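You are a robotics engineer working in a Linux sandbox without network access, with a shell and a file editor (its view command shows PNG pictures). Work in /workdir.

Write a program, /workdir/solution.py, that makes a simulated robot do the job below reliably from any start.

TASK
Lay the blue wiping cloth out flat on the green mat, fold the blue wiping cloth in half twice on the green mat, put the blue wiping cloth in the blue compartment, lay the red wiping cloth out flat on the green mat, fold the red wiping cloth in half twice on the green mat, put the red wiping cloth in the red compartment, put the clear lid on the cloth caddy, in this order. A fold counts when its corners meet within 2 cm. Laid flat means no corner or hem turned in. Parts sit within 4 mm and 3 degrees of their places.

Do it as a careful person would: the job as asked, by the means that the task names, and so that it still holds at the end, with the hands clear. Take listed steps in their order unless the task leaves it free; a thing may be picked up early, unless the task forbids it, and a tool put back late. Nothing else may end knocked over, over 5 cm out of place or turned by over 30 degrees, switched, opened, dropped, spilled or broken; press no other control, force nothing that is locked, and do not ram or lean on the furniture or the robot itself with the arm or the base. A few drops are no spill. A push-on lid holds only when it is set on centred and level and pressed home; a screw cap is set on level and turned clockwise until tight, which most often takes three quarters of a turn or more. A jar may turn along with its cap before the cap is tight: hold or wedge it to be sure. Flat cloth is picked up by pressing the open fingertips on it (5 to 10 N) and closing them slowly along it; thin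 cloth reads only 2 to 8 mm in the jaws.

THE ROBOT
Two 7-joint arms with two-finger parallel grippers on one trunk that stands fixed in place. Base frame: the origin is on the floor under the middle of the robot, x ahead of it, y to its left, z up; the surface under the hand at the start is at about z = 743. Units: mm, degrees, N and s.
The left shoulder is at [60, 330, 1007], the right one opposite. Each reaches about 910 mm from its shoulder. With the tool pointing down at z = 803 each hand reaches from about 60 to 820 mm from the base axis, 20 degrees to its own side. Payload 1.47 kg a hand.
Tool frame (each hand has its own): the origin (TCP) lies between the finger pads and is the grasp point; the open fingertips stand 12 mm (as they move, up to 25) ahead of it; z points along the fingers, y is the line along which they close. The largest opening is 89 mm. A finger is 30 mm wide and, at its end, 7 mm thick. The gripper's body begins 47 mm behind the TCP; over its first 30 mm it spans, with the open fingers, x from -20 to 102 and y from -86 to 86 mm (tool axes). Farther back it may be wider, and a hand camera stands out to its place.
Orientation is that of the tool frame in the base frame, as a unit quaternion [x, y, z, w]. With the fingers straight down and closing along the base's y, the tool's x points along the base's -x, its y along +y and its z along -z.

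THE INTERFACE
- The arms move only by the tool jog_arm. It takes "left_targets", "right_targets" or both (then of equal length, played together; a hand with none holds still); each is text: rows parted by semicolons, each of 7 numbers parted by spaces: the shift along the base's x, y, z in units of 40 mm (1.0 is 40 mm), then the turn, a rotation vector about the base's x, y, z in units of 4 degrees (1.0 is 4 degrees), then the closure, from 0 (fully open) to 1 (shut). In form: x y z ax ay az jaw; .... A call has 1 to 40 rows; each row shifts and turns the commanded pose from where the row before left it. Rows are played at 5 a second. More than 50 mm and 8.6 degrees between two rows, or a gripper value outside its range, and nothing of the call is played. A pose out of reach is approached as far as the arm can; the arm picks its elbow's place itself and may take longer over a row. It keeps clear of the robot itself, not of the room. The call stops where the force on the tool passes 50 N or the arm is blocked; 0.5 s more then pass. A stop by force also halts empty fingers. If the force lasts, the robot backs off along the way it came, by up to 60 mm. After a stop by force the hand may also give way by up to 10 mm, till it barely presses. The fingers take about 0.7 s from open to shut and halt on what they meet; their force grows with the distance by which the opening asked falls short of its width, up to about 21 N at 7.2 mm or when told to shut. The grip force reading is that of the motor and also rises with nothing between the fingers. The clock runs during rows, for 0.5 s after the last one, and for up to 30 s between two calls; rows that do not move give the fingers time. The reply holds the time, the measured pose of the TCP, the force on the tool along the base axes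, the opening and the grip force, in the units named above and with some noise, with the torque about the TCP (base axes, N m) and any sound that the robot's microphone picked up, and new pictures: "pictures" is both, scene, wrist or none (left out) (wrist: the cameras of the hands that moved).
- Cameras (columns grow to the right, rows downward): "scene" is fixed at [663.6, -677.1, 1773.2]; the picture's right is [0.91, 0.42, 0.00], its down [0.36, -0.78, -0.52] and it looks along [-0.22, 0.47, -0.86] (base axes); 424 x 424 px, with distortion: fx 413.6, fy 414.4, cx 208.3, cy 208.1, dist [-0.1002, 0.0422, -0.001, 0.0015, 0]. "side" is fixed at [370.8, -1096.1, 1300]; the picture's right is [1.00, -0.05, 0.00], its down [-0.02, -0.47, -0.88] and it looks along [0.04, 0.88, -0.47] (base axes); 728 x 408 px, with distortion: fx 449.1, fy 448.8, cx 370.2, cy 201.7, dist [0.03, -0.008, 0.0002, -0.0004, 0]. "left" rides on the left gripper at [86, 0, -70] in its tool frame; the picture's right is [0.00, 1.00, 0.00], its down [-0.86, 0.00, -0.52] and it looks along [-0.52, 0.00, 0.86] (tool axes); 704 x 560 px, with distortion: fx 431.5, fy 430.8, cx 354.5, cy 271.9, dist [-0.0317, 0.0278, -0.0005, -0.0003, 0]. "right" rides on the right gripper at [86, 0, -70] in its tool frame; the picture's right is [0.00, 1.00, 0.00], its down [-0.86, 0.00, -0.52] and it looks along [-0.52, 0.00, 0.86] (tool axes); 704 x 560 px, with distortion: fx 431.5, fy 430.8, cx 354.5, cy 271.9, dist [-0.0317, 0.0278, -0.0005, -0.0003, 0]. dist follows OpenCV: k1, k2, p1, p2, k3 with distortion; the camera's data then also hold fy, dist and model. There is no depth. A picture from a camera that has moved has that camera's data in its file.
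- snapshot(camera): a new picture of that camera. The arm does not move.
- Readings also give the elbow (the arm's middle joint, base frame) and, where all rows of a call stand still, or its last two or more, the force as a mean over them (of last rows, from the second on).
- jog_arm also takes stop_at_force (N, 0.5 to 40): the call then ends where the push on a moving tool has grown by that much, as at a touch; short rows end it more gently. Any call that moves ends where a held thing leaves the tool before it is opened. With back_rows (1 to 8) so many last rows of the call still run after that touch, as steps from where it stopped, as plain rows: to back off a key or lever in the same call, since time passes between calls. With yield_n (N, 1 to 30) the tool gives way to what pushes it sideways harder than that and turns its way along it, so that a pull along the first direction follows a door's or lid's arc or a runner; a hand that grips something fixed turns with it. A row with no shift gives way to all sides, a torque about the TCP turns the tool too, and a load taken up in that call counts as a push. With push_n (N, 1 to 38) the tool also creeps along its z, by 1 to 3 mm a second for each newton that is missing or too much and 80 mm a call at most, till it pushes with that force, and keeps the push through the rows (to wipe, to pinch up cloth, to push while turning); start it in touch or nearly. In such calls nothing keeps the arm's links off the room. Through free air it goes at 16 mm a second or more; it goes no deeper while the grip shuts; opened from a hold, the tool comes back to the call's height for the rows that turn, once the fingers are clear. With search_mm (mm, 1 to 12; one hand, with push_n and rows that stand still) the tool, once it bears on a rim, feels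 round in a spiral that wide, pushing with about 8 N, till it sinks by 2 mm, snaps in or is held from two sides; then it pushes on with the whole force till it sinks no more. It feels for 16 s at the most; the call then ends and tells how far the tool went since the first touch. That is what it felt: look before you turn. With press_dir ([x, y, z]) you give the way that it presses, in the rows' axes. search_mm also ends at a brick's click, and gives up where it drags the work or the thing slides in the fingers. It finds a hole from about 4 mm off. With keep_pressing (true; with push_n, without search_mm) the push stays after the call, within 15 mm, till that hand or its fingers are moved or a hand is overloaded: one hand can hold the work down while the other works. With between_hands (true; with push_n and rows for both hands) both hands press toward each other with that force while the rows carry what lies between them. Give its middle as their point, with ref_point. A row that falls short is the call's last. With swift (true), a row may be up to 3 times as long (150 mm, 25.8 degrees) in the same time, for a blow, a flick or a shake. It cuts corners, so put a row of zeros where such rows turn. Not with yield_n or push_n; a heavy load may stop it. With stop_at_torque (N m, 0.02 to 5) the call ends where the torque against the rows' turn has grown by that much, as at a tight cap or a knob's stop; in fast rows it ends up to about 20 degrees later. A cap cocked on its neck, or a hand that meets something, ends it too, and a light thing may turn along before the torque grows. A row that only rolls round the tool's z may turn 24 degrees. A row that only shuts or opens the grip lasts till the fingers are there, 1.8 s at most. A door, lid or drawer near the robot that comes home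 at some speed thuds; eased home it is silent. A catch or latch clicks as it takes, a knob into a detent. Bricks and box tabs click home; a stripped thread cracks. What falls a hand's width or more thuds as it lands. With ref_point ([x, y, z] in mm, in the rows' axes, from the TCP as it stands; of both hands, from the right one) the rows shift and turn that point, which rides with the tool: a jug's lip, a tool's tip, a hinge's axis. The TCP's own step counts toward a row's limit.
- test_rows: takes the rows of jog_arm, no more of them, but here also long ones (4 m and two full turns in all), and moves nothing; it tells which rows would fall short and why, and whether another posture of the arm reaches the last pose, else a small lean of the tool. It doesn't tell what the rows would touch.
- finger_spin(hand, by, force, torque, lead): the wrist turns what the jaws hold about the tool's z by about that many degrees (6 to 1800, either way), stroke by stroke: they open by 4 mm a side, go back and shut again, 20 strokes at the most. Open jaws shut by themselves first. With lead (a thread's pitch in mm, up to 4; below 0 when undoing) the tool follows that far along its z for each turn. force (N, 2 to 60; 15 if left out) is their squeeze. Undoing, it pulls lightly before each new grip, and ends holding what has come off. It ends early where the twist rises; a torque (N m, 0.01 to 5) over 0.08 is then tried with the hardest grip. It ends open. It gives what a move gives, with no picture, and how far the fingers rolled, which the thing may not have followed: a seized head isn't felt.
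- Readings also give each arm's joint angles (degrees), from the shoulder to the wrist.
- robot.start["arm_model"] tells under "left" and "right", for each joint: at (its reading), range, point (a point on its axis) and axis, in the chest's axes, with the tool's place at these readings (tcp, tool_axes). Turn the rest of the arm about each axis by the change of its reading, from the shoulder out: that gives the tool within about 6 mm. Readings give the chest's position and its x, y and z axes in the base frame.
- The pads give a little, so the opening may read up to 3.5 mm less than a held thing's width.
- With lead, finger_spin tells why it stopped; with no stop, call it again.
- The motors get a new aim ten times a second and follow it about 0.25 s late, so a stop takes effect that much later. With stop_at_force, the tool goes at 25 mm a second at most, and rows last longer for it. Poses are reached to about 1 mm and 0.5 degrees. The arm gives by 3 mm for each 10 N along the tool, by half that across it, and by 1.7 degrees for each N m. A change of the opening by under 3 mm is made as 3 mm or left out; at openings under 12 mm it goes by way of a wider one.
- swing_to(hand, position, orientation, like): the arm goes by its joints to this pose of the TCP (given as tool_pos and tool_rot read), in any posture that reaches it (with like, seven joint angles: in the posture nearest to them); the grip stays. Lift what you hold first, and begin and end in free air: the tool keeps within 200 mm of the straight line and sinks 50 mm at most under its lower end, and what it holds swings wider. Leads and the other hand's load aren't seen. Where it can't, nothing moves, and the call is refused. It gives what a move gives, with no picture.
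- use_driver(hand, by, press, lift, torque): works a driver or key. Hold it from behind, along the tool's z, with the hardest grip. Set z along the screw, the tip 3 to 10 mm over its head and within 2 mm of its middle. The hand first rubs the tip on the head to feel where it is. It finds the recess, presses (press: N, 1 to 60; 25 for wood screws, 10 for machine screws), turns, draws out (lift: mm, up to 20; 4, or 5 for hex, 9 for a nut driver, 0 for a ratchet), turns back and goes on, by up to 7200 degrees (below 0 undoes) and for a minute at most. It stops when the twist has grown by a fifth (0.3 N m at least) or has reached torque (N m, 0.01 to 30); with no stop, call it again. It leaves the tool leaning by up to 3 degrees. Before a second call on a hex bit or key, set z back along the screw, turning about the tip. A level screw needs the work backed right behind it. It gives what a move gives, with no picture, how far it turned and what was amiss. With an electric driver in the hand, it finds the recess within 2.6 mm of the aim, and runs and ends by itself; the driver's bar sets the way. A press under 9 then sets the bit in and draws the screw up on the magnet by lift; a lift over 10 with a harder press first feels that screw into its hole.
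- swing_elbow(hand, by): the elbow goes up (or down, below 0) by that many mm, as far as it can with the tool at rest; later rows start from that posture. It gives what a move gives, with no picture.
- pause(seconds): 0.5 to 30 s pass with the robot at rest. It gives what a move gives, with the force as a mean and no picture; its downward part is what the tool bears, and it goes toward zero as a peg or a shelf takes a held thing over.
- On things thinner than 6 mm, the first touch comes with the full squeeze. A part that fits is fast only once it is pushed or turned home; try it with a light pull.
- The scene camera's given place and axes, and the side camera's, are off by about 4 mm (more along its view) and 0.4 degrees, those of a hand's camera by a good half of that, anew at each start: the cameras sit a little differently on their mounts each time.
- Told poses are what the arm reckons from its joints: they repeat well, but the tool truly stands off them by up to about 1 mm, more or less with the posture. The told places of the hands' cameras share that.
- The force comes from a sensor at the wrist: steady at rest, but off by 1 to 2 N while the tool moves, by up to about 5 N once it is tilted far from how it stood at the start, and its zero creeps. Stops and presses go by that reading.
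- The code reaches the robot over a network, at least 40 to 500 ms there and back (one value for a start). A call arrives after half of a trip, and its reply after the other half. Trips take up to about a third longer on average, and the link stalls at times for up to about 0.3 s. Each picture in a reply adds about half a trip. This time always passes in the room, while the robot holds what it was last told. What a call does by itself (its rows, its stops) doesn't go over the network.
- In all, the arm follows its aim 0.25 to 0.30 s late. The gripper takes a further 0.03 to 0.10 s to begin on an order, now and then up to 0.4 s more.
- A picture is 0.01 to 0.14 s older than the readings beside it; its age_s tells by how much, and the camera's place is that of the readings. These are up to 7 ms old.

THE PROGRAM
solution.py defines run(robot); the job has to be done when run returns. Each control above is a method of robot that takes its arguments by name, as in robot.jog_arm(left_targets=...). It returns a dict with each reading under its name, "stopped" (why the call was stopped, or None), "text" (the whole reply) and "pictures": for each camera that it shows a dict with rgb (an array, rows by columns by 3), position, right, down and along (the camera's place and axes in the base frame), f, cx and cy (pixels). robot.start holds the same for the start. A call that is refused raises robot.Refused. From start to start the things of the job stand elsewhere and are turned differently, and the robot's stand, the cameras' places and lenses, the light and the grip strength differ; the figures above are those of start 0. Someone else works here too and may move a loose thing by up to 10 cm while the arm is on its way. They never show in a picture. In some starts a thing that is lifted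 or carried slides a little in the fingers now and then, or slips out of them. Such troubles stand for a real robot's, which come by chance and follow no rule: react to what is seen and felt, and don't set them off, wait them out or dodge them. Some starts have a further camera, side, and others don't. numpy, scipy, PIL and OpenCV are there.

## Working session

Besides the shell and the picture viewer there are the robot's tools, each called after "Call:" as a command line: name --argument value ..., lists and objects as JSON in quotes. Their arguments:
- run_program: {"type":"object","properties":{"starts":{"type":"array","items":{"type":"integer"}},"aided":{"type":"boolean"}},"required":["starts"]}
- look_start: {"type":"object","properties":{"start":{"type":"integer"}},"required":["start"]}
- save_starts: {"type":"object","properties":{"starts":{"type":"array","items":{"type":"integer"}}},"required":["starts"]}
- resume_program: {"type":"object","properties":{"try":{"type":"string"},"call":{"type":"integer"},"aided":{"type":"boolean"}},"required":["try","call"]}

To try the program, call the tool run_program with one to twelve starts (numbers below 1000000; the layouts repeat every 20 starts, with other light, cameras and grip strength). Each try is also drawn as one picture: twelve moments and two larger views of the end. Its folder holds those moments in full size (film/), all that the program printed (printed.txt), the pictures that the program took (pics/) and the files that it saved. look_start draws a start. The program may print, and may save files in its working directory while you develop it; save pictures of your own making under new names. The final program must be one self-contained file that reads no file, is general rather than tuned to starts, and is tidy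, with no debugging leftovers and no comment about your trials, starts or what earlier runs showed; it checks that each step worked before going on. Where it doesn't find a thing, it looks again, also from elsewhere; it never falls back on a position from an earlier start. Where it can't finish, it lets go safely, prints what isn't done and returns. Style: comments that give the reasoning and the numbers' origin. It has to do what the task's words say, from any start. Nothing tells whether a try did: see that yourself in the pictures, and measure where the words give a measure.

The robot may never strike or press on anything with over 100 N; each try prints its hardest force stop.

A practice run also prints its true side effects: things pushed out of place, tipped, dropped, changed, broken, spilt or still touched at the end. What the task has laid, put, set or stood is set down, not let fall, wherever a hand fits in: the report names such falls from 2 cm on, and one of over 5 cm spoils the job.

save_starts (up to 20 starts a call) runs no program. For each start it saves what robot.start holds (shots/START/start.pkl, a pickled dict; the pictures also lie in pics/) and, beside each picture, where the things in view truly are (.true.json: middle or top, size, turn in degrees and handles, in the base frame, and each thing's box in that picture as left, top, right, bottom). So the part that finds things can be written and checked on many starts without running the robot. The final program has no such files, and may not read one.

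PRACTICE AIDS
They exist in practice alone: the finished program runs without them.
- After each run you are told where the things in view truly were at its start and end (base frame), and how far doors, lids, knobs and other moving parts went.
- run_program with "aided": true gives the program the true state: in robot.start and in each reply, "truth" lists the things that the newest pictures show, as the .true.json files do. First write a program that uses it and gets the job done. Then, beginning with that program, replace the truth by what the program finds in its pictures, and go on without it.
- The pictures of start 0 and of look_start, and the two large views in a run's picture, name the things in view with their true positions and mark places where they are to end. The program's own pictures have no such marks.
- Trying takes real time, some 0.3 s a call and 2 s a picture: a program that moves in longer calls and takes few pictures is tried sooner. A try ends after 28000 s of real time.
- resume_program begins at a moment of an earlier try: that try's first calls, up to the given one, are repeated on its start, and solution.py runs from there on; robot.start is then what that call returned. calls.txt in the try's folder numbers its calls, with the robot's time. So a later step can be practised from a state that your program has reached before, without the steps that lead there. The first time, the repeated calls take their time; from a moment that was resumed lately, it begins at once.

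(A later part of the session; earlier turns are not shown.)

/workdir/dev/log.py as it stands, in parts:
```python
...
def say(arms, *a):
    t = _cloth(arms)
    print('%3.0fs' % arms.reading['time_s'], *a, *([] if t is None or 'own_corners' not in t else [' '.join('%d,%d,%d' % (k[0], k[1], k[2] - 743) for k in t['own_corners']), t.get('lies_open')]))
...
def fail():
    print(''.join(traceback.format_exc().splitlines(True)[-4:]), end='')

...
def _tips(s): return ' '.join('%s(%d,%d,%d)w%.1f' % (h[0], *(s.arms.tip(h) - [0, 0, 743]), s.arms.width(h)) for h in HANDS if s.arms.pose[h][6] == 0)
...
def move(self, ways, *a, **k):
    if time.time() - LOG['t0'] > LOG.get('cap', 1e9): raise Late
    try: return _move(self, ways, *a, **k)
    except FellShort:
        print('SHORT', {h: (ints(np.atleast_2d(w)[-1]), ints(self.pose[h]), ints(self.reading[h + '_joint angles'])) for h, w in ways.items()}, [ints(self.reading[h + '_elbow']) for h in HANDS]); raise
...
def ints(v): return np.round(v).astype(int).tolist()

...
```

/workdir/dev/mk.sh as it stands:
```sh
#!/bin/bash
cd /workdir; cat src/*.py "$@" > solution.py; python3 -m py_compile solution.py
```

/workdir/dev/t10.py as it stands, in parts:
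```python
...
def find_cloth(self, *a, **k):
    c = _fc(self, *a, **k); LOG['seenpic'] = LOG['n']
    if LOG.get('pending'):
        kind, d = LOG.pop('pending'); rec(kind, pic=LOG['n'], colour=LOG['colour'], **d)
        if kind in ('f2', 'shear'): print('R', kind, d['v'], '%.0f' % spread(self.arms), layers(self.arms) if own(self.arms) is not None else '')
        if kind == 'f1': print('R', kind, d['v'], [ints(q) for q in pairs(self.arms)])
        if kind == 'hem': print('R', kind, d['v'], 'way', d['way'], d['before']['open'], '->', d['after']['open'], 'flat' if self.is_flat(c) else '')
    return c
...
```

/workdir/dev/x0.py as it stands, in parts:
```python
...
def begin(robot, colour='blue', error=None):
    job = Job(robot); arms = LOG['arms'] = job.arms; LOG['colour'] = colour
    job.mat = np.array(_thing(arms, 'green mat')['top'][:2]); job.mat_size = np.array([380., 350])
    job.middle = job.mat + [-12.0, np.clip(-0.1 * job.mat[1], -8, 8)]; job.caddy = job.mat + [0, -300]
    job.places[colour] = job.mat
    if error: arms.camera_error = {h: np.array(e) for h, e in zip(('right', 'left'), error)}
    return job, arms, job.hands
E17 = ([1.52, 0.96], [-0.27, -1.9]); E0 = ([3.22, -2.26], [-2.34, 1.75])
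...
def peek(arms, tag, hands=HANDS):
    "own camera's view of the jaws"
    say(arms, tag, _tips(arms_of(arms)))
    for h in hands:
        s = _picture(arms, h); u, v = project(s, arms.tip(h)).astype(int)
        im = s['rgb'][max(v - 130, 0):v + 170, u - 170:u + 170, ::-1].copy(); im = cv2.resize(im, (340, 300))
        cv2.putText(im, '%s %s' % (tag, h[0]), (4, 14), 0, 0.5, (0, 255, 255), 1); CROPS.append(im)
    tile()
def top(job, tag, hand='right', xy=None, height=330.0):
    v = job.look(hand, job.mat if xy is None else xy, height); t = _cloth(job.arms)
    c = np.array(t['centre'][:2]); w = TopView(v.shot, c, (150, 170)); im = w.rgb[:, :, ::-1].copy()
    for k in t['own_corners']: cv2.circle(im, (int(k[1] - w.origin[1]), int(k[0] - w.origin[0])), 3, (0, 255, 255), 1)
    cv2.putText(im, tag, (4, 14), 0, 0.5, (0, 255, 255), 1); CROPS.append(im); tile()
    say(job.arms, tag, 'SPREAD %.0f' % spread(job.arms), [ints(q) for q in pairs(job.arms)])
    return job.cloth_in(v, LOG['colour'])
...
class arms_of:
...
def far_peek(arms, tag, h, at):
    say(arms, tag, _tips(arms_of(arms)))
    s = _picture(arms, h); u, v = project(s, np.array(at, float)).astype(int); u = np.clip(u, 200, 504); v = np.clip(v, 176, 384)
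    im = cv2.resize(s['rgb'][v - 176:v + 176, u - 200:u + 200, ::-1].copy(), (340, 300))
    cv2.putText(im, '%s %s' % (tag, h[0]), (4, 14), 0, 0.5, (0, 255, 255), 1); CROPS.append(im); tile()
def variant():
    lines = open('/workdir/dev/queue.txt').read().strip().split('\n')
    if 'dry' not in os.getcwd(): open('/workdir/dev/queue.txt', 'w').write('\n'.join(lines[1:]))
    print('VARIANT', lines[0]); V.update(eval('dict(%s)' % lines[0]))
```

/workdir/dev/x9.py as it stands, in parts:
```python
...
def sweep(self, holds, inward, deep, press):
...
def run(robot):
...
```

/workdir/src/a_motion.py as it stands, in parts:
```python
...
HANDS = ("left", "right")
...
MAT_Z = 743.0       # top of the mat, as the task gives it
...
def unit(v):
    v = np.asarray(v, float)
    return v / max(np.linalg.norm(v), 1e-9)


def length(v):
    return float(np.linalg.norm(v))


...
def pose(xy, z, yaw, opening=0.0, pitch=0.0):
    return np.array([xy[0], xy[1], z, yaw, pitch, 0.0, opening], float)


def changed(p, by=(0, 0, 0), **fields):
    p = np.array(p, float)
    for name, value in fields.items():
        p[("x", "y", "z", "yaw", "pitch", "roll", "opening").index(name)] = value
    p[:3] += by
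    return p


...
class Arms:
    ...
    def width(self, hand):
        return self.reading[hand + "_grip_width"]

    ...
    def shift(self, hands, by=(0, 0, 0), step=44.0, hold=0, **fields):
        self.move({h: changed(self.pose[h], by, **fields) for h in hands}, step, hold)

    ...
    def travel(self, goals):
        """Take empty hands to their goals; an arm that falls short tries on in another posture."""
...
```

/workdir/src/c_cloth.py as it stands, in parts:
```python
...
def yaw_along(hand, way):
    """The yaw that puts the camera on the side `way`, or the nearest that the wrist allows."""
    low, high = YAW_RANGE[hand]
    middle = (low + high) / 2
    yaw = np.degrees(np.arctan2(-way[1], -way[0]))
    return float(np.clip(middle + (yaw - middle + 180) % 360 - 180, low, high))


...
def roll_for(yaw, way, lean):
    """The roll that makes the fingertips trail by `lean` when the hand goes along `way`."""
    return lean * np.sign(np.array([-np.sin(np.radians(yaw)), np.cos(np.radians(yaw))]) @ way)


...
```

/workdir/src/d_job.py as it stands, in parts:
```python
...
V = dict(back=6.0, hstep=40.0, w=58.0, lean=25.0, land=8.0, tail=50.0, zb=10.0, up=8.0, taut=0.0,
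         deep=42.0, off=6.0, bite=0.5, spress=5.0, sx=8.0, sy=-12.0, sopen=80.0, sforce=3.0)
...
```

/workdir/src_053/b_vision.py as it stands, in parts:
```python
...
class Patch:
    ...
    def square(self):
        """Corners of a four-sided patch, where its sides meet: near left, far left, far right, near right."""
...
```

```bash
cd /workdir && sed -n 1,345p src/d_job.py
```

```text
# ---------------------------------------------------------------- the job

LOOK_YAW = {"left": 90.0, "right": -150.0}
V = dict(back=6.0, hstep=40.0, w=58.0, lean=25.0, land=8.0, tail=50.0, zb=10.0, up=8.0, taut=0.0,
         deep=42.0, off=6.0, bite=0.5, spress=5.0, sx=8.0, sy=-12.0, sopen=80.0, sforce=3.0)
FAR = -0.012             # a hanging cloth ends in a corner: each mm from the hold lessens a bend's doubt
OPEN = 0.72 * SEEN ** 2  # ridges and a pleat cover up a quarter at most; more is a flap


class Job:
    def __init__(self, robot):
        self.robot = robot
        self.arms = Arms(robot)
        self.hands = Handling(self.arms)
        self.mat = None
        self.places = {}
        self.begin_cloth()

    def begin_cloth(self):
        self.hint = (np.zeros(2), 0.0)  # a place, and the doubt that each mm away from it adds to a corner
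        self.tried = []                 # corners where a pinch has failed since the cloth last moved
        self.hem = (np.zeros(2), 0)     # the hem that was laid last, and how many times running
        self.misses = 0                 # lays running that have left a flap
        self.near_misses = 0            # lays that have left it open, but not quite flat

    # ---- looking

    def aside(self, hand):
        """Where a hand waits outside the other's view of the mat."""
        return pose((self.mat[0] - 80, self.mat[1] + (420 if hand == "left" else -380)), 900, self.arms.pose[hand][3], 40.0)

    def make_room(self, hand):
        """Send the other hand aside if it is not there yet."""
        goal = self.aside(OTHER[hand])
        if length((goal - self.arms.pose[OTHER[hand]])[:3]) > 20:
            self.arms.travel({OTHER[hand]: goal})

    def look(self, hand, xy, height=420.0, alone=False, yaw=None):
        """A top view round xy. The other hand steps aside unless this one moves `alone`."""
        goals = {hand: look_pose(xy, height, LOOK_YAW[hand] if yaw is None else yaw)}
        if not alone:
            goals[OTHER[hand]] = self.aside(OTHER[hand])
        self.arms.travel(goals)
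        return TopView(self.arms.picture(hand), xy)

    def mat_from(self, hand, yaw):
        view = self.look(hand, self.mat, yaw=yaw)
        return view.patches(colour_mask(view.rgb, "green"), 15000)[0]

    def find_mat(self):
        guess = np.array([480.0, 0.0])
        views = [TopView(shot, guess, (400, 500)) for shot in self.robot.start["pictures"].values()]
        seen = [p for v in views for p in v.patches(colour_mask(v.rgb, "green"), 15000)]
        self.mat = max(seen, key=lambda p: p.area).centre if seen else guess
        for _ in range(3):
            first, guess = self.mat_from("right", -85.0), self.mat
            self.mat, _, self.mat_size = first.box()
            if length(self.mat - guess) < 40:
                break
        # A camera's error on its mount turns with the hand: looks from two sides tell it from the mat's place.
        mats = first, self.mat_from("right", -205.0), self.mat_from("left", 100.0)
        axes = [np.array([m.view.shot["right"], m.view.shot["down"]])[:, :2].T for m in mats]
        error = np.linalg.solve(axes[0] - axes[1], mats[0].box()[0] - mats[1].box()[0])
        self.mat = self.mat - axes[0] @ error
        self.arms.camera_error = {"right": error, "left": np.linalg.solve(axes[2], mats[2].box()[0] - self.mat)}
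        print("mats", [(m.box()[0].round(1), m.box()[2].round(1)) for m in mats])
        # The cloth is worked on a little toward the robot, where both hands reach all of it.
        self.middle = self.mat + [-12.0, np.clip(-0.1 * self.mat[1], -8, 8)]
        self.caddy = self.mat + [0, -300]

    def cloth_in(self, view, colour):
        """The cloth on the table; the caddy's floors and things beyond the table have its colour too."""
        found = [p for p in view.cloths(colour) if p.area > 6000 and p.centre[1] > self.mat[1] - 200
                 and p.centre[0] > self.mat[0] - 260 and length(p.centre - self.mat) < 560]
        return min(found, key=lambda p: length(p.centre - self.mat), default=None)

    def find_cloth(self, colour, height=420.0):
        """Look where the cloth was last seen or laid, then all over the table."""
        search = self.mat + np.array([(0, 300), (0, 0), (200, 300), (0, 480), (220, 0)])
        for place in [self.places.get(colour, search[0]), *search]:
            for _ in range(3):
                hand = "left" if place[1] > self.mat[1] + 120 else "right"
                cloth = self.cloth_in(self.look(hand, place, height), colour)
                if cloth is None:
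                    break
                off, place = length(cloth.centre - place), cloth.centre
                self.places[colour] = place
                if cloth.whole and off < 150 or off < 30:
                    break
            if cloth is not None:
                return cloth
        raise Trouble("the %s cloth is not in view" % colour)

    def held_cloth(self, colour, hand, xy):
        cloth = self.cloth_in(self.look(hand, xy, 380.0, alone=True), colour)
        if cloth is None:
            raise Trouble("the %s cloth is not where it was laid" % colour)
        return cloth

    # ---- laying flat

    def floor(self, xy):
        return MAT_Z if (abs(xy - self.mat) < self.mat_size / 2 + 15).all() else TABLE_Z

    def failures_at(self, corner):
        return sum(length(corner.place - place) < 45 for place in self.tried)

    def corner_hold(self, hand, cloth, corner, edge):
        """Place and yaw for a pinch at a corner, its ridge along the edge that leaves by `edge`.

        A pinch at the very tip would kink it, and each failure sends the next one farther in. As in
        a pair of hands, the left hand has its camera over the edge, the right one away from it.
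        """
        inward = across(edge) * np.sign(across(edge) @ corner.inward)
        deeper = 16 * min(self.failures_at(corner), 2)
        spot = cloth.foothold(corner.place + (32 + deeper) * edge + (42 + deeper) * inward, edge, 36.0)
        return spot, yaw_along(hand, OUTWARD[hand] * edge)

    def next_hold(self, hand, cloth, released):
        """The best corner for this hand while the other one holds on, with its spot and yaw; or None."""
        arms, options = self.arms, []
        held = arms.pose[OTHER[hand]][:2]
        for corner in cloth.corners():
            toward = unit(held - corner.place)
            for edge in (corner.ahead, corner.behind):
                spot, yaw = self.corner_hold(hand, cloth, corner, edge)
                fresh = all(length(spot - place) > 70 for place in released)
                if fresh and arms.reaches(hand, spot) and all(
                        arms.gap({hand: pose(spot, MAT_Z + up, yaw, 36.0)}) > 8 for up in (0, 35, 70, 100)):
                    doubt = corner.doubt + FAR * length(held - corner.place) + self.failures_at(corner) / 2
                    options.append((doubt - edge @ toward / 2 + abs(yaw - PAIR_YAW[hand]) / 180, corner, spot, yaw))
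        return min(options, key=lambda o: o[0])[1:] if options else None

    def measure_drop(self, colour, spot):
        """How far the cloth hangs from the left hand, seen from the side by the right one."""
        arms, side_look = self.arms, pose(spot - [45, 250], MAT_Z + 160, -100.0, 89.0, 85.0)
        arms.move({"right": [changed(side_look, pitch=50.0), side_look]})
        self.hands.check_holds(["left"])
        drop = hanging_length(arms.picture("right"), arms.tip("left"), colour, self.mat)
        if drop is None:
            # A short one ends above the background that it can be told from.
            arms.shift(["left"], (0, 0, -105), hold=1)
            drop = hanging_length(arms.picture("right"), arms.tip("left"), colour, self.mat)
        return drop or 130.0

    def trail(self, colour, cloth):
        """Lift a heap by its best corner and draw it out long over the mat; returns how far it hung."""
        arms, hands = self.arms, self.hands
        corners = [c for c in cloth.corners() if arms.reaches("left", c.place + 50 * c.inward)]
        if not corners:
            raise Trouble("no corner of the %s cloth is within reach" % colour)
        corner = min(corners, key=lambda c: c.doubt + self.failures_at(c) + self.hint[1] * length(c.place - self.hint[0]))
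        self.make_room("left")
        edge = max((corner.ahead, corner.behind), key=lambda e: abs(e[1]))
        spot = self.corner_hold("left", cloth, corner, edge)[0]
        press = 8.0 if self.tried else 4.0
        self.tried.append(corner.place)
        hands.pinch({"left": (spot, yaw_for("left", edge, 90.0))}, press=press, floor=self.floor(spot))
        hands.check_holds(["left"])
        self.places[colour], self.tried = self.middle, []
        hang = pose(self.mat + [0, 40], MAT_Z + 375, PAIR_YAW["left"])
        arms.move({"left": [changed(arms.pose["left"], z=MAT_Z + 200), hang]})
        if arms.wound_up("left"):
            arms.unwind("left")
            arms.move({"left": hang}, hold=5)
        drop = self.measure_drop(colour, hang[:2])
        way, lane = ramp(drop, 18), self.mat + [-90, -160]
        arms.move({"left": pose(lane, MAT_Z + way[0][1] + CLEAR, PAIR_YAW["left"]),
                   "right": pose(lane - [0, 330], MAT_Z + 240, -120.0, 89.0, LOOK_PITCH)}, hold=2)
        hands.lay(["left"], (0, 1), way, land=8.0, step=34.0)
        self.hint = (arms.pose["left"][:2].copy(), FAR)
        self.places[colour] = self.hint[0] - [0, drop / 2]
        return drop

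    def lay_pair(self, way, points, span, yaws=None, **landing):
        """Lay a cloth from both hands so that it would lie in the middle of the mat."""
        # The way begins no nearer than 185 mm, where the hands would meet the arms' feet.
        start = max(self.middle[0] + (80 - points[-1][0]) * way, 185.0)
        self.tried = []
        self.hands.carry_pair(np.array([start, self.middle[1]]), MAT_Z + points[0][1] + CLEAR, span, yaws)
        self.hands.lay(HANDS, (way, 0), points, **landing)
        self.hint = (np.array([self.arms.pose["left"][0], self.middle[1]]), 0.0)

    def unfurl(self, colour, cloth):
        """Open a heap so that a hem lies free.

        Drawn out by one corner, it ends in the opposite one. Laid down from these two it is
        a triangle, whose tip is a third corner; from that and its neighbour it falls open.
        """
        arms, hands = self.arms, self.hands
        # From a corner it hangs by 255 mm or more; else the next lift goes by the tip that trails now.
        if self.trail(colour, cloth) < 248:
            return hands.let_go(["left"])
        cloth, released = self.held_cloth(colour, "right", arms.pose["left"][:2] - [0, 230]), []
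        for hand, way in (("right", 1), ("left", -1), ("right", 1)):
            if not self.take_corner(hand, colour, cloth, released):
                break
            # Pinches at the ends of an edge are up to 225 mm apart, those across the cloth about 260.
            # Across it the weave gives, and stays sheared if it is pulled much farther.
            span = hands.stretch(270.0)
            print("span %.0f" % span)
            if span < 140:
                raise Trouble("the hands hold the cloth too near together")
            crosswise = span > 235
            self.lay_pair(way, ramp(172, 24) if crosswise else ramp(218, 18), span, PAIR_YAW, land=7.0, step=34.0)
            self.places[colour] = self.middle
            if not crosswise:
                break
            free = OTHER[hand]
            released = [arms.pose[free][:2]]
            hands.let_go([free])
            arms.raise_elbows([hand])
            cloth = self.held_cloth(colour, free, self.middle + [-20 * way, 40 * OUTWARD[free]])
        hands.let_go([h for h in HANDS if arms.pose[h][6] == 0])

    def take_corner(self, hand, colour, cloth, released):
        """Pinch one layer at the best free corner; a miss or a double pinch is tried anew."""
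        arms, press = self.arms, 4.0
        for tries_left in (2, 1, 0):
            hold = self.next_hold(hand, cloth, released)
            if hold is None:
                break
            corner, spot, yaw = hold
            self.tried.append(corner.place)
            self.hands.pinch({hand: (spot, yaw)}, press=press, floor=self.floor(spot))
            if arms.width(hand) < HELD:
                press = 8.0
            elif arms.width(hand) < DOUBLE or not tries_left:
                return True
            else:
                # The pinch has raised the upper layer from the lower one, which a lighter one leaves lying.
                press = 2.5
                arms.move({hand: changed(arms.pose[hand], (*(-20 * corner.inward), -8))})
                self.hands.let_go([hand])
            cloth = self.held_cloth(colour, hand, spot + 0.2 * (spot - arms.pose[OTHER[hand]][:2]))
        return False

    def hem_holds(self, cloth, ways, inset):
        """The best two pinches `inset` from a hem's ends, and the side (1 far, -1 near) that it has to go to."""
        arms, options = self.arms, []
        for doubt, first, last in cloth.hems():
            edge = unit(last - first)
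            spots = [cloth.foothold(end + inset[0] * s * edge + inset[1] * across(edge), edge, 36.0, 40)
                     for end, s in ((first, 1), (last, -1))]
            # What one lay by a hem has not mended, a second one by the same hem seldom does.
            repeats = self.hem[1] * (length((first + last) / 2 - self.hem[0]) < 90)
            # The cloth has to trail on the side that it lies on now, or the held hem turns over.
            for way in ways:
                spot = dict(zip(("right", "left"), spots[::way]))
                turn = np.degrees(np.arctan2(*(way * edge)))
                if abs(turn) > 105 or not all(arms.reaches(h, spot[h]) for h in HANDS):
                    continue
                for rank, ends in enumerate(((90, -270), (90, -90), (270, -90), (270, -270))):
                    yaws = {h: end - turn for h, end in zip(HANDS, ends)}
                    if (all(YAW_RANGE[h][0] <= yaws[h] <= YAW_RANGE[h][1] for h in HANDS)
                            and arms.gap({h: pose(spot[h], MAT_Z, yaws[h], 36.0) for h in HANDS}) > 10):
                        options.append((doubt + abs(turn) / 45 + rank / 4 + 3 * repeats,
                                        {h: (spot[h], yaws[h]) for h in HANDS}, way, repeats))
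        return min(options, key=lambda o: o[0])[1:] if options else None

    def lay_by_hem(self, holds, way, repeats, inset, press):
        """Take a hem by both ends and lay the cloth down anew; the rest falls open."""
        arms, hands = self.arms, self.hands
        line = unit(holds["left"][0] - holds["right"][0])
        inward = {h: 10 * (way * across(line) - OUTWARD[h] * line) for h in HANDS}
        hands.pinch_top(holds, inward, press, min(self.floor(xy) for xy, _ in holds.values()))
        span = length((arms.pose["left"] - arms.pose["right"])[:2]) - 1
        # The pinch takes up 18 mm on its inner side.
        self.lay_pair(way, ramp(SIDE - 18 - inset[1], 14), span, step=V["hstep"], back=V["back"])
        hands.spread(HANDS, (way, 0))
        self.hem = (self.hint[0] + [45 * way, 0], repeats + 1)

    def on_mat(self, cloth):
        return bool((abs(cloth.outline - self.mat) < self.mat_size / 2 + 3).all())

    def is_open(self, cloth):
        return cloth.whole and self.on_mat(cloth) and cloth.area > OPEN and abs(cloth.box()[1][1]) < 0.3

    def is_flat(self, cloth):
        """Nothing turned in; and so little slack or shear that the first fold will meet.

        Creases that no lay takes out shorten a side for good, so each lay that leaves it
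        as it was makes the check a little milder.
        """
        if not self.is_open(cloth):
            return False
        sides, (cut, dent), mild = cloth.sides(), cloth.flaws(), self.near_misses
        return (cut < min(9 + mild, 15) and dent < min(14 + mild, 20) and sides.max() > SIDE - 10 - mild
                and np.ptp(sides) < 9 + 2 * mild and abs(cloth.skew()) < 8 + 3 * mild)

    def flatten(self, colour, cloth, folds):
        """One step toward a flat cloth: lay it by a hem, or unfurl it if none shows or that does not help."""
        # Of a failed first fold the near side is a hem; the far one only looks like one.
        # Over a second layer the pinch is light and farther in, where it takes the top one alone.
        ways, inset, press = ((-1,), (34, 44), 3.0) if folds else ((1, -1), (22, 30), 5.0)
        holds = self.hem_holds(cloth, ways, inset) if folds < 2 else None
        self.misses = self.misses + 1 if cloth.area < OPEN else 0
        self.near_misses += self.is_open(cloth)
        if folds > 1:
            self.hint = (cloth.square()[0], 0.05)  # where a packet has its own corners
        if holds is None or self.misses > 2:
            self.misses, self.hem = 0, (np.zeros(2), 0)
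            self.unfurl(colour, cloth)
        else:
            self.places[colour] = self.middle
            self.lay_by_hem(*holds, inset, press)

    # ---- folding

    def fold_first(self, cloth):
        """Lift the cloth along its middle line, so that the halves hang together, and lay it down."""
        hands, ends = self.hands, cloth.square()
        left, right = (ends[0] + ends[1]) / 2, (ends[2] + ends[3]) / 2
        line = unit(right - left)
        left, right = (cloth.halfway(p, line) for p in (left + 23 * line, right - 23 * line))
        line = unit(right - left)
        hands.pinch({"left": (left, yaw_along("left", line)), "right": (right, yaw_along("right", line))}, press=7.0)
        hands.check_holds(HANDS)
        points = ramp(SIDE / 2 - 10, 10, 3.0)
        end = np.clip(500, self.mat[0] - 25, self.mat[0] + 55)
        hands.carry_pair(np.array([end - points[-1][0], self.middle[1]]), MAT_Z + points[0][1] + CLEAR,
                         length(right - left) + 3, lean=35.0)
        hands.lay(HANDS, (1, 0), points, land=9.0, step=24.0, back=0.0)
        hands.slip_off(HANDS, (1, 0))
        return np.array([end - 50, self.middle[1]])

    def take_ridge(self, strip):
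        """Hold a strip across its middle; returns the hands at its far and its near side.

        Only by the crease does a pinch take both layers. It raises them into a ridge, and the
        other hand takes that just over the mat. The hands lean apart to find room so close together.
        """
        arms, hands, ends = self.arms, self.hands, strip.square()
        crease, hems = (ends[1] + ends[2]) / 2, (ends[0] + ends[3]) / 2
        line = unit(crease - hems)
        crease, hems = (strip.halfway(p, line) for p in (crease - 29 * line, hems + 27 * line))
        line = unit(crease - hems)
        crease, hems = crease + 17 * line, hems - 3 * line
        # The far side goes to the hand whose shoulder is nearer.
        far, near = HANDS if self.mat[1] > 20 else HANDS[::-1]
        ridge = pose(hems, MAT_Z + V["zb"], yaw_along(near, -line), 60.0, -20.0)
        arms.travel({near: changed(ridge, (*(-90 * line), 66)), far: pose(crease, TRAVEL_Z, yaw_along(far, line), V["w"])})
        for opening, press in ((V["w"], 10.0), (V["w"] + 8, 16.0)):
```

```bash
cd /workdir && sed -n 346,666p src/d_job.py; cat dev/x0.py; grep -h VARIANT runs/0[2-5]*/log.txt | tail -40
```

```text
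            hands.pinch({far: (crease, yaw_along(far, line))}, opening, press, MAT_Z + 1, pace=6.0)
            if DOUBLE < arms.width(far) < JAMMED:
                break
            hands.smooth_out(far, opening)
        else:
            raise Trouble("the crease is not in the fingers")
        arms.shift([far], (0, 0, V["up"]), pitch=-20.0)
        arms.move({near: [changed(ridge, (*(-10 * line), 56)), ridge]}, 25.0)
        for z in (V["zb"], 6.5):
            shut = [changed(ridge, z=MAT_Z + z, opening=w, yaw=ridge[3] + 0.6 * (k % 2))
                    for k, w in enumerate((60, 60, 45, 30, 20, 13, 0, 0, 0))]
            arms.move({near: shut}, 20.0)
            print("     ridge", z, arms.width(far), arms.width(near), arms.force(near))
            if arms.width(near) > DOUBLE:
                break
        hands.check_holds(HANDS)
        return far, near

    def fold_second(self, strip):
        """The same across the strip, laid toward the caddy."""
        arms, hands = self.arms, self.hands
        far, near = self.take_ridge(strip)
        span = length((arms.pose[far] - arms.pose[near])[:2]) + V["taut"]
        points = ramp(102 + arms.pose[near][2] - MAT_Z, 13, 3.0)
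        # A last, low stretch draws the bottom layer straight.
        points += [(points[-1][0] + 0.7 * V["tail"], 20.0), (points[-1][0] + V["tail"], V["land"] + 4)]
        end = np.array([arms.pose[far][0] - span / 2, self.mat[1] - 45])
        ways = {}
        for h, side in ((far, 1), (near, -1)):
            yaw, z = yaw_along(h, (side, 0)), MAT_Z + points[0][1] + CLEAR
            start = pose(end + [side * span / 2, points[-1][0]], z, yaw, 0.0, -20.0)
            ways[h] = [changed(arms.pose[h], z=z), changed(start, roll=roll_for(yaw, (0, -1), V["lean"]))]
        arms.move(ways, 32.0, hold=3)
        hands.check_holds(HANDS)
        self.draw_packet(ways, points)
        hands.slip_off(HANDS, (0, -1))
        arms.move({far: changed(arms.pose[far], (60, 0, 30)), near: changed(arms.pose[near], (-60, 0, 30))})
        return end + [0, 50]

    def draw_packet(self, ways, points):
        self.arms.move({h: [changed(way[-1], (0, -u, z - points[0][1] - CLEAR)) for u, z in points] for h, way in ways.items()}, 24.0)
        self.hands.check_holds(ways)

    def square_up(self, packet):
        """Laying leaves the bottom layer short: a stroke toward the folds brings the upper ones back to it."""
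        ends = packet.square()
        along, up = unit(ends[2] - ends[3]), unit(ends[0] - ends[3])
        by = V["sx"] * along + V["sy"] * up
        spot = ends.mean(0) if V["sopen"] > 50 else ends[3] + 45 * along + 45 * up
        ridge = unit(along - up) if V["sopen"] > 50 else along
        self.hands.stroke("right", spot - by / 2, yaw_for("right", ridge, -180.0), V["sopen"], by, V["sforce"])
        return packet.centre

    def take_packet(self, packet):
        """Scoop a packet up by its last fold; returns how long it trails from the fingers."""
        ends = packet.square()
        back, line = (ends[2] + ends[3]) / 2, unit(ends[2] - ends[3])
        self.hands.scoop("right", back, across(line), yaw_along("right", line))
        if self.arms.width("right") < DOUBLE + 0.5:
            self.arms.shift(["right"], (0, 0, 5), roll=0.0)
            self.hands.let_go(["right"])
            raise Trouble("the fingers hold only a part of the packet")
        return length((ends[0] + ends[1]) / 2 - back) - V["deep"] + 5

    def is_strip(self, cloth):
        if not (cloth.whole and self.on_mat(cloth) and abs(cloth.box()[1][1]) < 0.3):
            return False
        return bool((abs(cloth.box()[2] - [SEEN / 2, SEEN]) < 16).all())

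    def is_packet(self, cloth):
        if not (cloth.whole and self.on_mat(cloth) and abs(cloth.box()[1][1]) < 0.5):
            return False
        return bool((abs(cloth.box()[2] - SEEN / 2) < 22).all())

    # ---- stowing

    def find_compartment(self, colour):
        """Centre and axis of a compartment's coloured floor, and a view of it from straight above."""
        for shift, height in (((0, 0), 330), ((0, 0), 480), ((0, -120), 480)):
            place = self.caddy[:2] + [-90 if colour == "blue" else 90, 0] + shift
            for _ in range(3):
                view = self.look("right", place, height)
                floors = [p for p in view.patches(colour_mask(view.rgb, colour), 22000) if p.area < 36000
                          and length(p.centre - place) < 200]
                if not floors:
                    break
                centre, axis, _ = floors[0].box()
                if height == 330 and length(centre - place) < 25:
                    return centre, axis, view
                place, height = centre, 330
        raise Trouble("the %s compartment is not in view" % colour)

    def carry_in(self, packet, centre, axis):
        """Take the packet by its last fold and draw it over the rim into the compartment."""
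        arms, hands, tail = self.arms, self.hands, self.take_packet(packet)
        inward = -across(axis)
        wall, end = centre - 88 * inward, tail + 26
        way = [pose(wall + u * inward, MAT_Z + z, yaw_along("right", axis)) for u, z in
               ((-55, tail + 35), (0, tail + 12), (0.4 * tail, 46 + 0.35 * tail), (0.8 * tail, 60),
                (end - 10, 42), (end, 24), (end, 11))]
        arms.move({"right": [changed(arms.pose["right"], z=way[0][2]), way[0]]}, 30.0, hold=1)
        hands.check_holds(["right"])
        arms.move({"right": way[1:]}, 16.0)
        hands.check_holds(["right"])
        arms.move({"right": [changed(way[-1], (*(u * inward), up), opening=20.0)
                             for u, up in ((1, 0), (3, 1), (12, 6), (14, 30), (10, 110))]})

    def take_back(self, colour, spot):
        """Draw a cloth out of the caddy, onto the mat."""
        self.hands.pinch({"right": (spot, -180.0)}, 44.0, 7.0, MAT_Z + 6)
        self.hands.check_holds(["right"])
        self.arms.shift(["right"], z=MAT_Z + 330)
        self.places[colour] = self.middle
        self.set_down()

    def is_stowed(self, colour, centre, axis, before):
        self.look("right", centre, 330.0)
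        return True

    def stow(self, colour, packet):
        centre, axis, before = self.find_compartment(colour)
        self.carry_in(packet, centre, axis)
        if self.is_stowed(colour, centre, axis, before):
            return True
        self.take_back(colour, centre)
        return False

    def put_away(self, colour):
        """Each round looks at the cloth and takes the one step that its state calls for."""
        folds = 0
        self.begin_cloth()
        for _ in range(60):
            try:
                cloth = self.find_cloth(colour, 330.0 if folds > 1 else 410.0)
                if folds == 3 and self.is_packet(cloth):
                    if self.stow(colour, cloth):
                        return
                    folds = 0
                elif folds == 2 and self.is_packet(cloth):
                    self.places[colour], folds = self.square_up(cloth), 3
                elif folds == 1 and self.is_strip(cloth):
                    self.places[colour], folds = self.fold_second(cloth), 2
                elif self.is_flat(cloth):
                    self.places[colour], folds = self.fold_first(cloth), 1
                else:
                    failed, folds = folds, 0
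                    self.flatten(colour, cloth, failed)
            except Trouble:
                fail()
                self.recover()
        raise Trouble("the %s cloth is not folded and put away" % colour)

    # ---- the lid

    def locate(self, name, place, finder):
        """What `finder` tells of a rigid thing. Two looks from opposite sides cancel the camera's error."""
        self.make_room("right")
        for shift, height in (((0, 0), 350), ((0, 0), 480), ((130, -60), 480), ((-90, -60), 480), ((0, 120), 480)):
            finds, aim = [], place + shift
            for _ in range(5):
                # The first look is from the side that the wrist is turned to already.
                yaw = -270.0 if (self.arms.pose["right"][3] < -180) != bool(finds) else -90.0
                self.arms.travel({"right": look_pose(aim, height, yaw)})
                found = finder(self.arms.picture("right"), aim)
                if found is None:
                    break
                centred = height == 350 and length(found[:2] - aim) < (18 if finds else 45)
                finds, aim, height = finds + [found] if centred else [], found[:2], 350
                if len(finds) == 2:
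                    return np.mean(finds, 0)
        raise Trouble("the %s is not to be found" % name)

    def feel_down(self, p, lowest):
        """Go down from the pose p to the first touch; returns the fingertips' height there."""
        self.arms.travel({"right": p})
        if not self.arms.move({"right": changed(p, z=lowest)}, 5.0, stop_at_force=4.0):
            return lowest
        return self.arms.tip("right")[2] + tip_shortfall(p[6])

    def take_lid(self, lid, foot):
        """Grip the knob as deep as the lid allows; the lid's foot is no higher than `foot`."""
        arms = self.arms
        # The fingers close along the lid's length, so that its long ends cannot dip.
        above = pose(lid, foot + 46, lid[2] - 90, 60.0, lid[3])
        top = self.feel_down(above, TABLE_Z)
        # Shutting fingers grow longer, so the tips are set 2 mm over the lid as they will be then.
        arms.move({"right": [changed(above, z=top + 2), changed(above, z=top + 2, opening=0.0)]}, hold=3)
        print('grip', top, arms.width('right'))
        if abs(arms.width("right") - KNOB) > 4:
            raise Trouble("the knob is not in the fingers")

    def set_lid(self, place, foot):
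        """Carry the lid low to a place (x, y, turn) and set it down with its foot at that height."""
        arms = self.arms
        held = arms.pose["right"]
        # 16 mm over the rim leave room for a lid that sinks in the fingers.
        over = pose(place, max(RIM_Z + 28, held[2] + 20), place[2] - 90)
        arms.move({"right": [changed(held, z=over[2]), over]}, 30.0, hold=1)
        if abs(arms.width("right") - KNOB) > 4:
            raise Trouble("the lid has slipped")
        over = changed(over, (*(place[:2] - arms.tip("right")[:2]), 0))
        arms.move({"right": changed(over, z=foot + PLATE - 6)}, 3.0, stop_at_force=4.0)
        print('touch', (arms.tip('right') - [*place[:2], foot + PLATE + 2]).round(1))
        self.release_lid()

    def release_lid(self):
        p = changed(self.arms.pose["right"], z=self.arms.tip("right")[2], opening=60.0)
        self.arms.move({"right": [p, p, p, changed(p, (0, 0, 45))]})

    def jiggle_lid(self, caddy):
        """Push the knob 4 mm each way between loose fingers: the lip drops in as it passes its seat."""
        for turn in (caddy[2], caddy[2] - 90):
            over = pose(caddy, RIM_Z + 50, turn - 90, 60.0)
            self.feel_down(over, RIM_Z + PLATE + 4)
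            loose = changed(self.arms.pose["right"], opening=KNOB + 5)
            way = [changed(loose, (*(u * heading(turn)), 0)) for u in (0, 0, 6.5, 6.5, -6.5, -6.5, 0)]
            self.arms.move({"right": way + [changed(loose, opening=60.0), over]}, 4.5)

    def lid_is_home(self, caddy):
        """A lid that is not in its seat has its lip on the rim, 7 mm higher, at one of two opposite corners."""
        corner = 150 * heading(caddy[2]) + 60 * across(heading(caddy[2]))
        tops = [self.feel_down(pose(caddy[:2] + s * corner, RIM_Z + 18, caddy[2] - 90), RIM_Z - 3) for s in (1, -1)]
        self.arms.shift(["right"], z=TRAVEL_Z + 10)
        print('tops', tops)
        return all(abs(top - SEAT_Z - PLATE) < 3 for top in tops)

    def close_caddy(self):
        place, spare = self.caddy[:2] + [40, -240], None
        for _ in range(7):
            lid = self.locate("lid", place, lid_in)
            print('lid', lid.round(1), _thing(self.arms, 'clear lid'))
            try:
                if spare is not None and (abs(lid[:2] - self.caddy[:2]) < LID - 5).all():
                    # It lies wrong on the caddy, or leans on it: back to the table, to begin anew.
                    self.take_lid(lid, RIM_Z)
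                    self.set_lid(spare, TABLE_Z)
                else:
                    spare = lid if spare is None else spare
                    self.caddy = self.locate("caddy", self.caddy[:2], caddy_in)
                    self.take_lid(lid, TABLE_Z)
                    self.set_lid(self.caddy, SEAT_Z)
                    for _ in range(2):
                        if self.lid_is_home(self.caddy):
                            return
                        self.jiggle_lid(self.caddy)
                    if self.lid_is_home(self.caddy):
                        return
            except Trouble:
                fail()
                self.release_lid()
            place = self.arms.pose["right"][:2].copy()
        raise Trouble("the lid is not on the caddy")

    # ---- when a step fails

    def set_down(self):
        """Set down what the hands hold, over the mat, and open them."""
        arms = self.arms
        holding = [h for h in HANDS if arms.pose[h][6] == 0 and arms.width(h) >= HELD]
        for h in set(HANDS) - set(holding):
            if arms.pose[h][2] < TRAVEL_Z - 15:
                self.hands.let_go([h])
            arms.travel({h: self.aside(h)})
        if holding:
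            here = np.mean([arms.pose[h][:3] for h in holding], 0)
            # Going down on a slope draws the cloth out long instead of heaping it up.
            shift = self.middle - here[:2]
            shift += unit(shift) * np.clip(here[2] - MAT_Z + 70 - length(shift), 0, 120)
            arms.move({h: changed(arms.pose[h], (*shift, 0), z=MAT_Z + 14, roll=0.0) for h in holding}, 30.0)
            self.hands.let_go(holding)
            self.hint = (here[:2] + shift, FAR)

    def recover(self):
        """Get the hands free; where the way to the mat is barred, they go straight down and open."""
        arms = self.arms
        for step in (self.set_down, arms.raise_elbows, self.set_down):
            try:
                step()
            except Trouble:
                fail()
                continue
            if step == self.set_down:
                return
        for h in HANDS:
            try:
                if arms.pose[h][6] == 0 and arms.width(h) >= HELD:
                    arms.move({h: changed(arms.pose[h], z=MAT_Z + 14)}, 20.0, stop_at_force=6.0)
                self.hands.let_go([h])
            except Trouble:
                fail()


def hanging_length(shot, top, colour, mat):
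    """How far a cloth hangs below the point `top` in a picture from the side, or None."""
    sideways = unit(np.cross([0, 0, 1], top - shot["position"]))
    down, aside = np.mgrid[0:top[2] - MAT_Z, -130:131].astype(float)
    points = top + aside[..., None] * sideways - down[..., None] * np.array([0, 0, 1.0])
    rgb = cv2.remap(shot["rgb"], project(shot, points).astype(np.float32), None, cv2.INTER_LINEAR)
    # Only the table round the mat counts as background: beyond it stand other coloured things.
    sight = points - shot["position"]
    behind = shot["position"] + sight * ((MAT_Z - shot["position"][2]) / np.minimum(sight[..., 2:], -1))
    clear = (behind[..., 0] > mat[0] - 225) & (np.linalg.norm(behind[..., :2] - mat, axis=-1) < 640)
    mask = cv2.morphologyEx((colour_mask(rgb, colour) & clear).astype(np.uint8), cv2.MORPH_OPEN, disc(3))
    count, _, stats, _ = cv2.connectedComponentsWithStats(cv2.morphologyEx(mask, cv2.MORPH_CLOSE, disc(11)))
    if count < 2:
        return None  # it ends above that background
    part = stats[1 + np.argmax(stats[1:, cv2.CC_STAT_AREA])]
    return float(part[cv2.CC_STAT_TOP] + part[cv2.CC_STAT_HEIGHT]) + 4  # the pale hem goes unseen


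def run(robot):
    job = Job(robot)
    try:
        job.find_mat()
        for colour in ("blue", "red"):
            job.put_away(colour)
        job.close_caddy()
    except Trouble as trouble:
        print("Not done:", trouble)
        job.recover()
    job.arms.travel({h: changed(job.aside(h), z=980.0) for h in HANDS})

# ---- resume harness
def begin(robot, colour='blue', error=None):
    job = Job(robot); arms = LOG['arms'] = job.arms; LOG['colour'] = colour
    job.mat = np.array(_thing(arms, 'green mat')['top'][:2]); job.mat_size = np.array([380., 350])
    job.middle = job.mat + [-12.0, np.clip(-0.1 * job.mat[1], -8, 8)]; job.caddy = job.mat + [0, -300]
    job.places[colour] = job.mat
    if error: arms.camera_error = {h: np.array(e) for h, e in zip(('right', 'left'), error)}
    return job, arms, job.hands
E17 = ([1.52, 0.96], [-0.27, -1.9]); E0 = ([3.22, -2.26], [-2.34, 1.75])
CROPS = []
def peek(arms, tag, hands=HANDS):
    "own camera's view of the jaws"
    say(arms, tag, _tips(arms_of(arms)))
    for h in hands:
        s = _picture(arms, h); u, v = project(s, arms.tip(h)).astype(int)
        im = s['rgb'][max(v - 130, 0):v + 170, u - 170:u + 170, ::-1].copy(); im = cv2.resize(im, (340, 300))
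        cv2.putText(im, '%s %s' % (tag, h[0]), (4, 14), 0, 0.5, (0, 255, 255), 1); CROPS.append(im)
    tile()
def top(job, tag, hand='right', xy=None, height=330.0):
    v = job.look(hand, job.mat if xy is None else xy, height); t = _cloth(job.arms)
    c = np.array(t['centre'][:2]); w = TopView(v.shot, c, (150, 170)); im = w.rgb[:, :, ::-1].copy()
    for k in t['own_corners']: cv2.circle(im, (int(k[1] - w.origin[1]), int(k[0] - w.origin[0])), 3, (0, 255, 255), 1)
    cv2.putText(im, tag, (4, 14), 0, 0.5, (0, 255, 255), 1); CROPS.append(im); tile()
    say(job.arms, tag, 'SPREAD %.0f' % spread(job.arms), [ints(q) for q in pairs(job.arms)])
    return job.cloth_in(v, LOG['colour'])
def tile(cols=4):
    ims = CROPS + [np.zeros_like(CROPS[0])] * (-len(CROPS) % cols)
    cv2.imwrite('crops.png', np.vstack([np.hstack(ims[i:i + cols]) for i in range(0, len(ims), cols)]))
class arms_of:
    def __init__(s, arms): s.arms = arms
def far_peek(arms, tag, h, at):
    say(arms, tag, _tips(arms_of(arms)))
    s = _picture(arms, h); u, v = project(s, np.array(at, float)).astype(int); u = np.clip(u, 200, 504); v = np.clip(v, 176, 384)
    im = cv2.resize(s['rgb'][v - 176:v + 176, u - 200:u + 200, ::-1].copy(), (340, 300))
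    cv2.putText(im, '%s %s' % (tag, h[0]), (4, 14), 0, 0.5, (0, 255, 255), 1); CROPS.append(im); tile()
def variant():
    lines = open('/workdir/dev/queue.txt').read().strip().split('\n')
    if 'dry' not in os.getcwd(): open('/workdir/dev/queue.txt', 'w').write('\n'.join(lines[1:]))
    print('VARIANT', lines[0]); V.update(eval('dict(%s)' % lines[0]))
VARIANT two=0, w=85, pa=-10
VARIANT two=1, w=60, up=0, pa=-12, pb=-28, zb=10
VARIANT two=1, w=50, up=0, pa0=-20, pa=-20, pb=-20, zb=8, ina=24
VARIANT diag=0
VARIANT diag=1, w=40
VARIANT deep=35, roll=6, roll1=6
VARIANT deep=30, roll=25, roll1=-10, press=3
VARIANT w=50
VARIANT w=38, up=12, zb=24, lean=15, tail=60
VARIANT roll=0
VARIANT a=1
VARIANT step=34
VARIANT step=46, run=4
VARIANT lean=45, land=14, stow=1
VARIANT lean=30, land=12
VARIANT lean=45, land=14, w=30, zb=21, up=9
VARIANT lean=30, land=12, w=38, up=28, zb=12, short=25
VARIANT lean=30, land=12, w=38, up=28, zb=12, short=25, regrip=1
VARIANT lean=30, land=12, w=38, up=16, zb=12, short=10
VARIANT up=28, zb=12, short=25
VARIANT up=20, zb=12, short=15
VARIANT tail=120, short=-45, steps=[(1, 0.), (1, 30.), (0, 30.)]
VARIANT deep=61
VARIANT deep=61
VARIANT spress=8
```

```bash
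cd /workdir
python3 - <<'E'
s=open('dev/x9.py').read()
head=s[:s.index('def run(robot):')]
open('dev/x10.py','w').write(head+'''def run(robot):
    job, arms, hands = begin(robot, error=E17)
    V.update(deep=33, off=5, bite=0.5, spress=7, nin=19, fin=18, over=0, lean=15, land=6, high=92, flip=1, wide=22); variant()
    try:
        strip = job.find_cloth('blue'); ends = strip.square()   # near left, far left, far right, near right
        inward = unit(ends[0] - ends[3] + ends[1] - ends[2]); line = unit(ends[2] - ends[3])
        far, near = HANDS if job.mat[1] > 20 else HANDS[::-1]
        say(arms, 'strip', ints(ends))
        sweep(hands, {near: (ends[3] + V['nin'] * line, yaw_along(near, -line), -17), far: (ends[2] - V['fin'] * line, yaw_along(far, line), -17)}, inward, V['deep'], V['spress'])
        say(arms, 'scooped', _tips(arms_of(arms)))
        arms.shift(HANDS, (0, 0, 12), roll=0.0, hold=1)
        peek(arms, 'held')
        if min(arms.width(h) for h in HANDS) < 1.5 and 'dry' not in os.getcwd():
            arms.shift(HANDS, (0, 0, 40), hold=1); peek(arms, 'lift'); return
        span = length((arms.pose[far] - arms.pose[near])[:2]); lineB = unit(ends[1] - ends[0])
        goal = {near: ends[0] + V['nin'] * lineB + V['over'] * inward}; goal[far] = goal[near] + span * lineB
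        H = V['high'] / 92
        path = ((0.1, 40 * H, 0.3), (0.25, 72 * H, 0.6), (0.42, 92 * H, 1), (0.58, 92 * H, 1), (0.75, 68 * H, 1), (0.9, 38, 1), (0.98, 18, 1), (1, V['land'], 1))
        ways = {}
        for h, s in ((near, -1), (far, 1)):
            p = arms.pose[h]; yaw = yaw_along(h, s * lineB)
            ways[h] = [changed(pose(p[:2] + u * (goal[h] - p[:2]), MAT_Z + z + 4.4, p[3] + u * (yaw - p[3]), 0, -17), roll=roll_for(yaw, inward, l * V['lean'])) for u, z, l in path]
        arms.move({h: w[:4] for h, w in ways.items()}, 24.0)
        far_peek(arms, 'apex', near, [*(ends[0] + ends[3]) / 2, MAT_Z + 30])
        arms.move({h: w[4:6] for h, w in ways.items()}, 24.0)
        peek(arms, 'low')
        arms.move({h: w[6:] for h, w in ways.items()}, 16.0)
        say(arms, 'laid', _tips(arms_of(arms)))
        arms.move({h: [changed(w[-1], (*(u * inward), up), opening=o, yaw=w[-1][3] + 0.6 * (i % 2)) for i, (u, up, o) in enumerate(((0, 1, 13), (0, 2, V['wide']), (1, 8, V['wide']), (3, 20, V['wide']), (4, 50, 40)))] for h, w in ways.items()})
        peek(arms, 'off')
        packet = top(job, 'end')
        if V['flip']:
            arms.travel({h: changed(w[-1], (*(-30 * inward), 30), roll=0) for h, w in ways.items()})
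            arms.move({h: [changed(w[-1], (*(u * inward), up), roll=0) for u, up in ((-30, 1), (35, 1), (40, 50))] for h, w in ways.items()}, 12.0)
            peek(arms, 'flipped', [near])
            arms.move({far: changed(arms.pose[far], (60, 0, 30)), near: changed(arms.pose[near], (-60, 0, 30))})
            top(job, 'flip')
    except Exception: fail()
''')
s=open('dev/x10.py').read()
s=s.replace("""        packet = top(job, 'end')""","""        arms.move({far: changed(arms.pose[far], (60, 0, 30)), near: changed(arms.pose[near], (-60, 0, 30))})
        packet = top(job, 'end')""")
open('dev/x10.py','w').write(s)
E
echo "deep=33" > dev/queue.txt; cat dev/dx.sh; dev/dx.sh dev/x10.py
```

```text
#!/bin/sh
# dry run of a resume experiment: dev/dx.sh dev/x8.py pickle
cd /workdir; dev/mk.sh dev/log.py dev/x0.py $1; rm -f /tmp/dry/log.txt; DEV="dev/log.py dev/x0.py $1" python3 dev/dry.py "
rob=job.robot; rob.start=dict(rob.r); Job.find_cloth=lambda s,c,h=0: (s.look('right',s.mat), cloth)[1]
run(rob)" ${2:-runs/028_start17/k_10.pkl}; cut -c1-120 /tmp/dry/log.txt | tail -${3:-8}
uns/028_start17/k_10.pkl ok 0s
 30s off  388,-51,6 385,-51,1 384,222,1 384,221,3 0.5
 36s pic 3 right 388,-51,6 385,-51,1 384,222,1 384,221,3 0.5
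 36s end SPREAD 273 [[0, 1, -2], [-3, 0, -5]] 388,-51,6 385,-51,1 384,222,1 384,221,3 0.5
 45s flipped l(502,265,60)w2.0 r(402,262,60)w2.0 388,-51,6 385,-51,1 384,222,1 384,221,3 0.5
  File "<string>", line 221, in run
  File "<string>", line 140, in peek
cv2.error: OpenCV(4.12.0) /io/opencv/modules/imgproc/src/resize.cpp:4208: error: (-215:Assertion failed) !ssize.empty() 
```

Call:
resume_program --try "028_start17" --call 57 --aided true

```text
start 17: the program ran to its end; ended at 195 s after 30 calls; force stops 0; side effects: none; picture: runs/060_start17/film.png
truly, at the start (base frame, mm): blue wiping cloth middle [405.0, 321.0, 760.0], its own corners [[373.0, 414.0, 741.0], [381.0, 323.0, 741.0], [357.0, 247.0, 753.0], [505.0, 359.0, 742.0]], 28% lying open; green mat top [489.0, 95.0, 743.0], turned -90.0 degrees; blue compartment top [394.0, -210.0, 744.0], turned -90.0 degrees; red wiping cloth middle [690.0, 369.0, 758.0], its own corners [[601.0, 394.0, 756.0], [668.0, 355.0, 741.0], [662.0, 307.0, 744.0], [713.0, 466.0, 741.0]], 24% lying open; red compartment top [575.0, -210.0, 744.0], turned -90.0 degrees; clear lid middle [540.0, -446.0, 758.0], turned 99.0 degrees; cloth caddy middle [484.0, -210.0, 765.0], turned -90.0 degrees
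truly, at the end (base frame, mm): blue wiping cloth middle [452.0, 173.0, 747.0], its own corners [[389.0, 255.0, 744.0], [491.0, 148.0, 750.0], [383.0, 225.0, 744.0], [382.0, 225.0, 746.0]], 27% lying open; green mat top [489.0, 95.0, 743.0], turned -90.0 degrees; blue compartment top [394.0, -210.0, 744.0], turned -90.0 degrees; red wiping cloth middle [690.0, 369.0, 758.0], its own corners [[601.0, 394.0, 756.0], [668.0, 355.0, 741.0], [662.0, 307.0, 744.0], [713.0, 466.0, 741.0]], 24% lying open; red compartment top [575.0, -210.0, 744.0], turned -90.0 degrees; clear lid middle [540.0, -446.0, 758.0], turned 99.0 degrees; cloth caddy middle [484.0, -210.0, 765.0], turned -90.0 degrees
```

```bash
cd /workdir && cat runs/060_start17/log.txt
```

```text
clock 12:56:02
VARIANT deep=33
147s pic 1 right 388,-51,6 385,-51,1 384,222,1 384,221,3 0.5
     seen sides [136, 275, 137, 269] cut 5 dent 4 skew -5 area 0.479 at [454, 87] +0
147s strip [[384, 222], [521, 225], [523, -49], [387, -51]] 388,-51,6 385,-51,1 384,222,1 384,221,3 0.5
     heights [{'right': np.float64(1.9), 'left': np.float64(1.0)}, {'right': np.float64(-0.2), 'left': np.float64(-0.2)}]
161s    part [[-1, -2, 7], [-1, -2, 5]] 395,-28,13 386,-36,1 383,219,1 383,218,3 0.47
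163s scooped l(504,-17,4)w4.4 r(405,-16,5)w1.7 398,-18,14 388,-17,0 383,219,1 383,218,3 0.44
164s held l(505,-16,14)w4.4 r(404,-17,15)w1.7 397,-19,24 392,-49,1 383,219,1 383,218,3 0.46
167s apex l(503,123,96)w4.1 r(404,122,96)w1.7 396,123,105 479,78,22 383,219,1 383,218,3 0.27
168s low l(502,200,42)w4.1 r(403,199,43)w1.7 396,200,51 479,126,9 383,220,1 383,219,3 0.23
170s laid l(503,224,9)w4.4 r(403,223,10)w1.7 395,224,19 481,137,8 382,225,1 382,224,3 0.23
173s off  389,254,1 480,136,8 383,225,1 382,225,3 0.27
179s pic 2 right 389,254,1 480,136,8 383,225,1 382,225,3 0.27
179s end SPREAD 149 [[1, 0, -2], [-91, 118, -7]] 389,254,1 480,136,8 383,225,1 382,225,3 0.27
188s flipped l(501,264,60)w0.0 r(402,263,60)w0.0 389,255,1 491,148,7 383,225,1 382,225,3 0.27
195s pic 3 right 389,255,1 491,148,7 383,225,1 382,225,3 0.27
195s flip SPREAD 148 [[1, 0, -2], [-102, 107, -6]] 389,255,1 491,148,7 383,225,1 382,225,3 0.27
```

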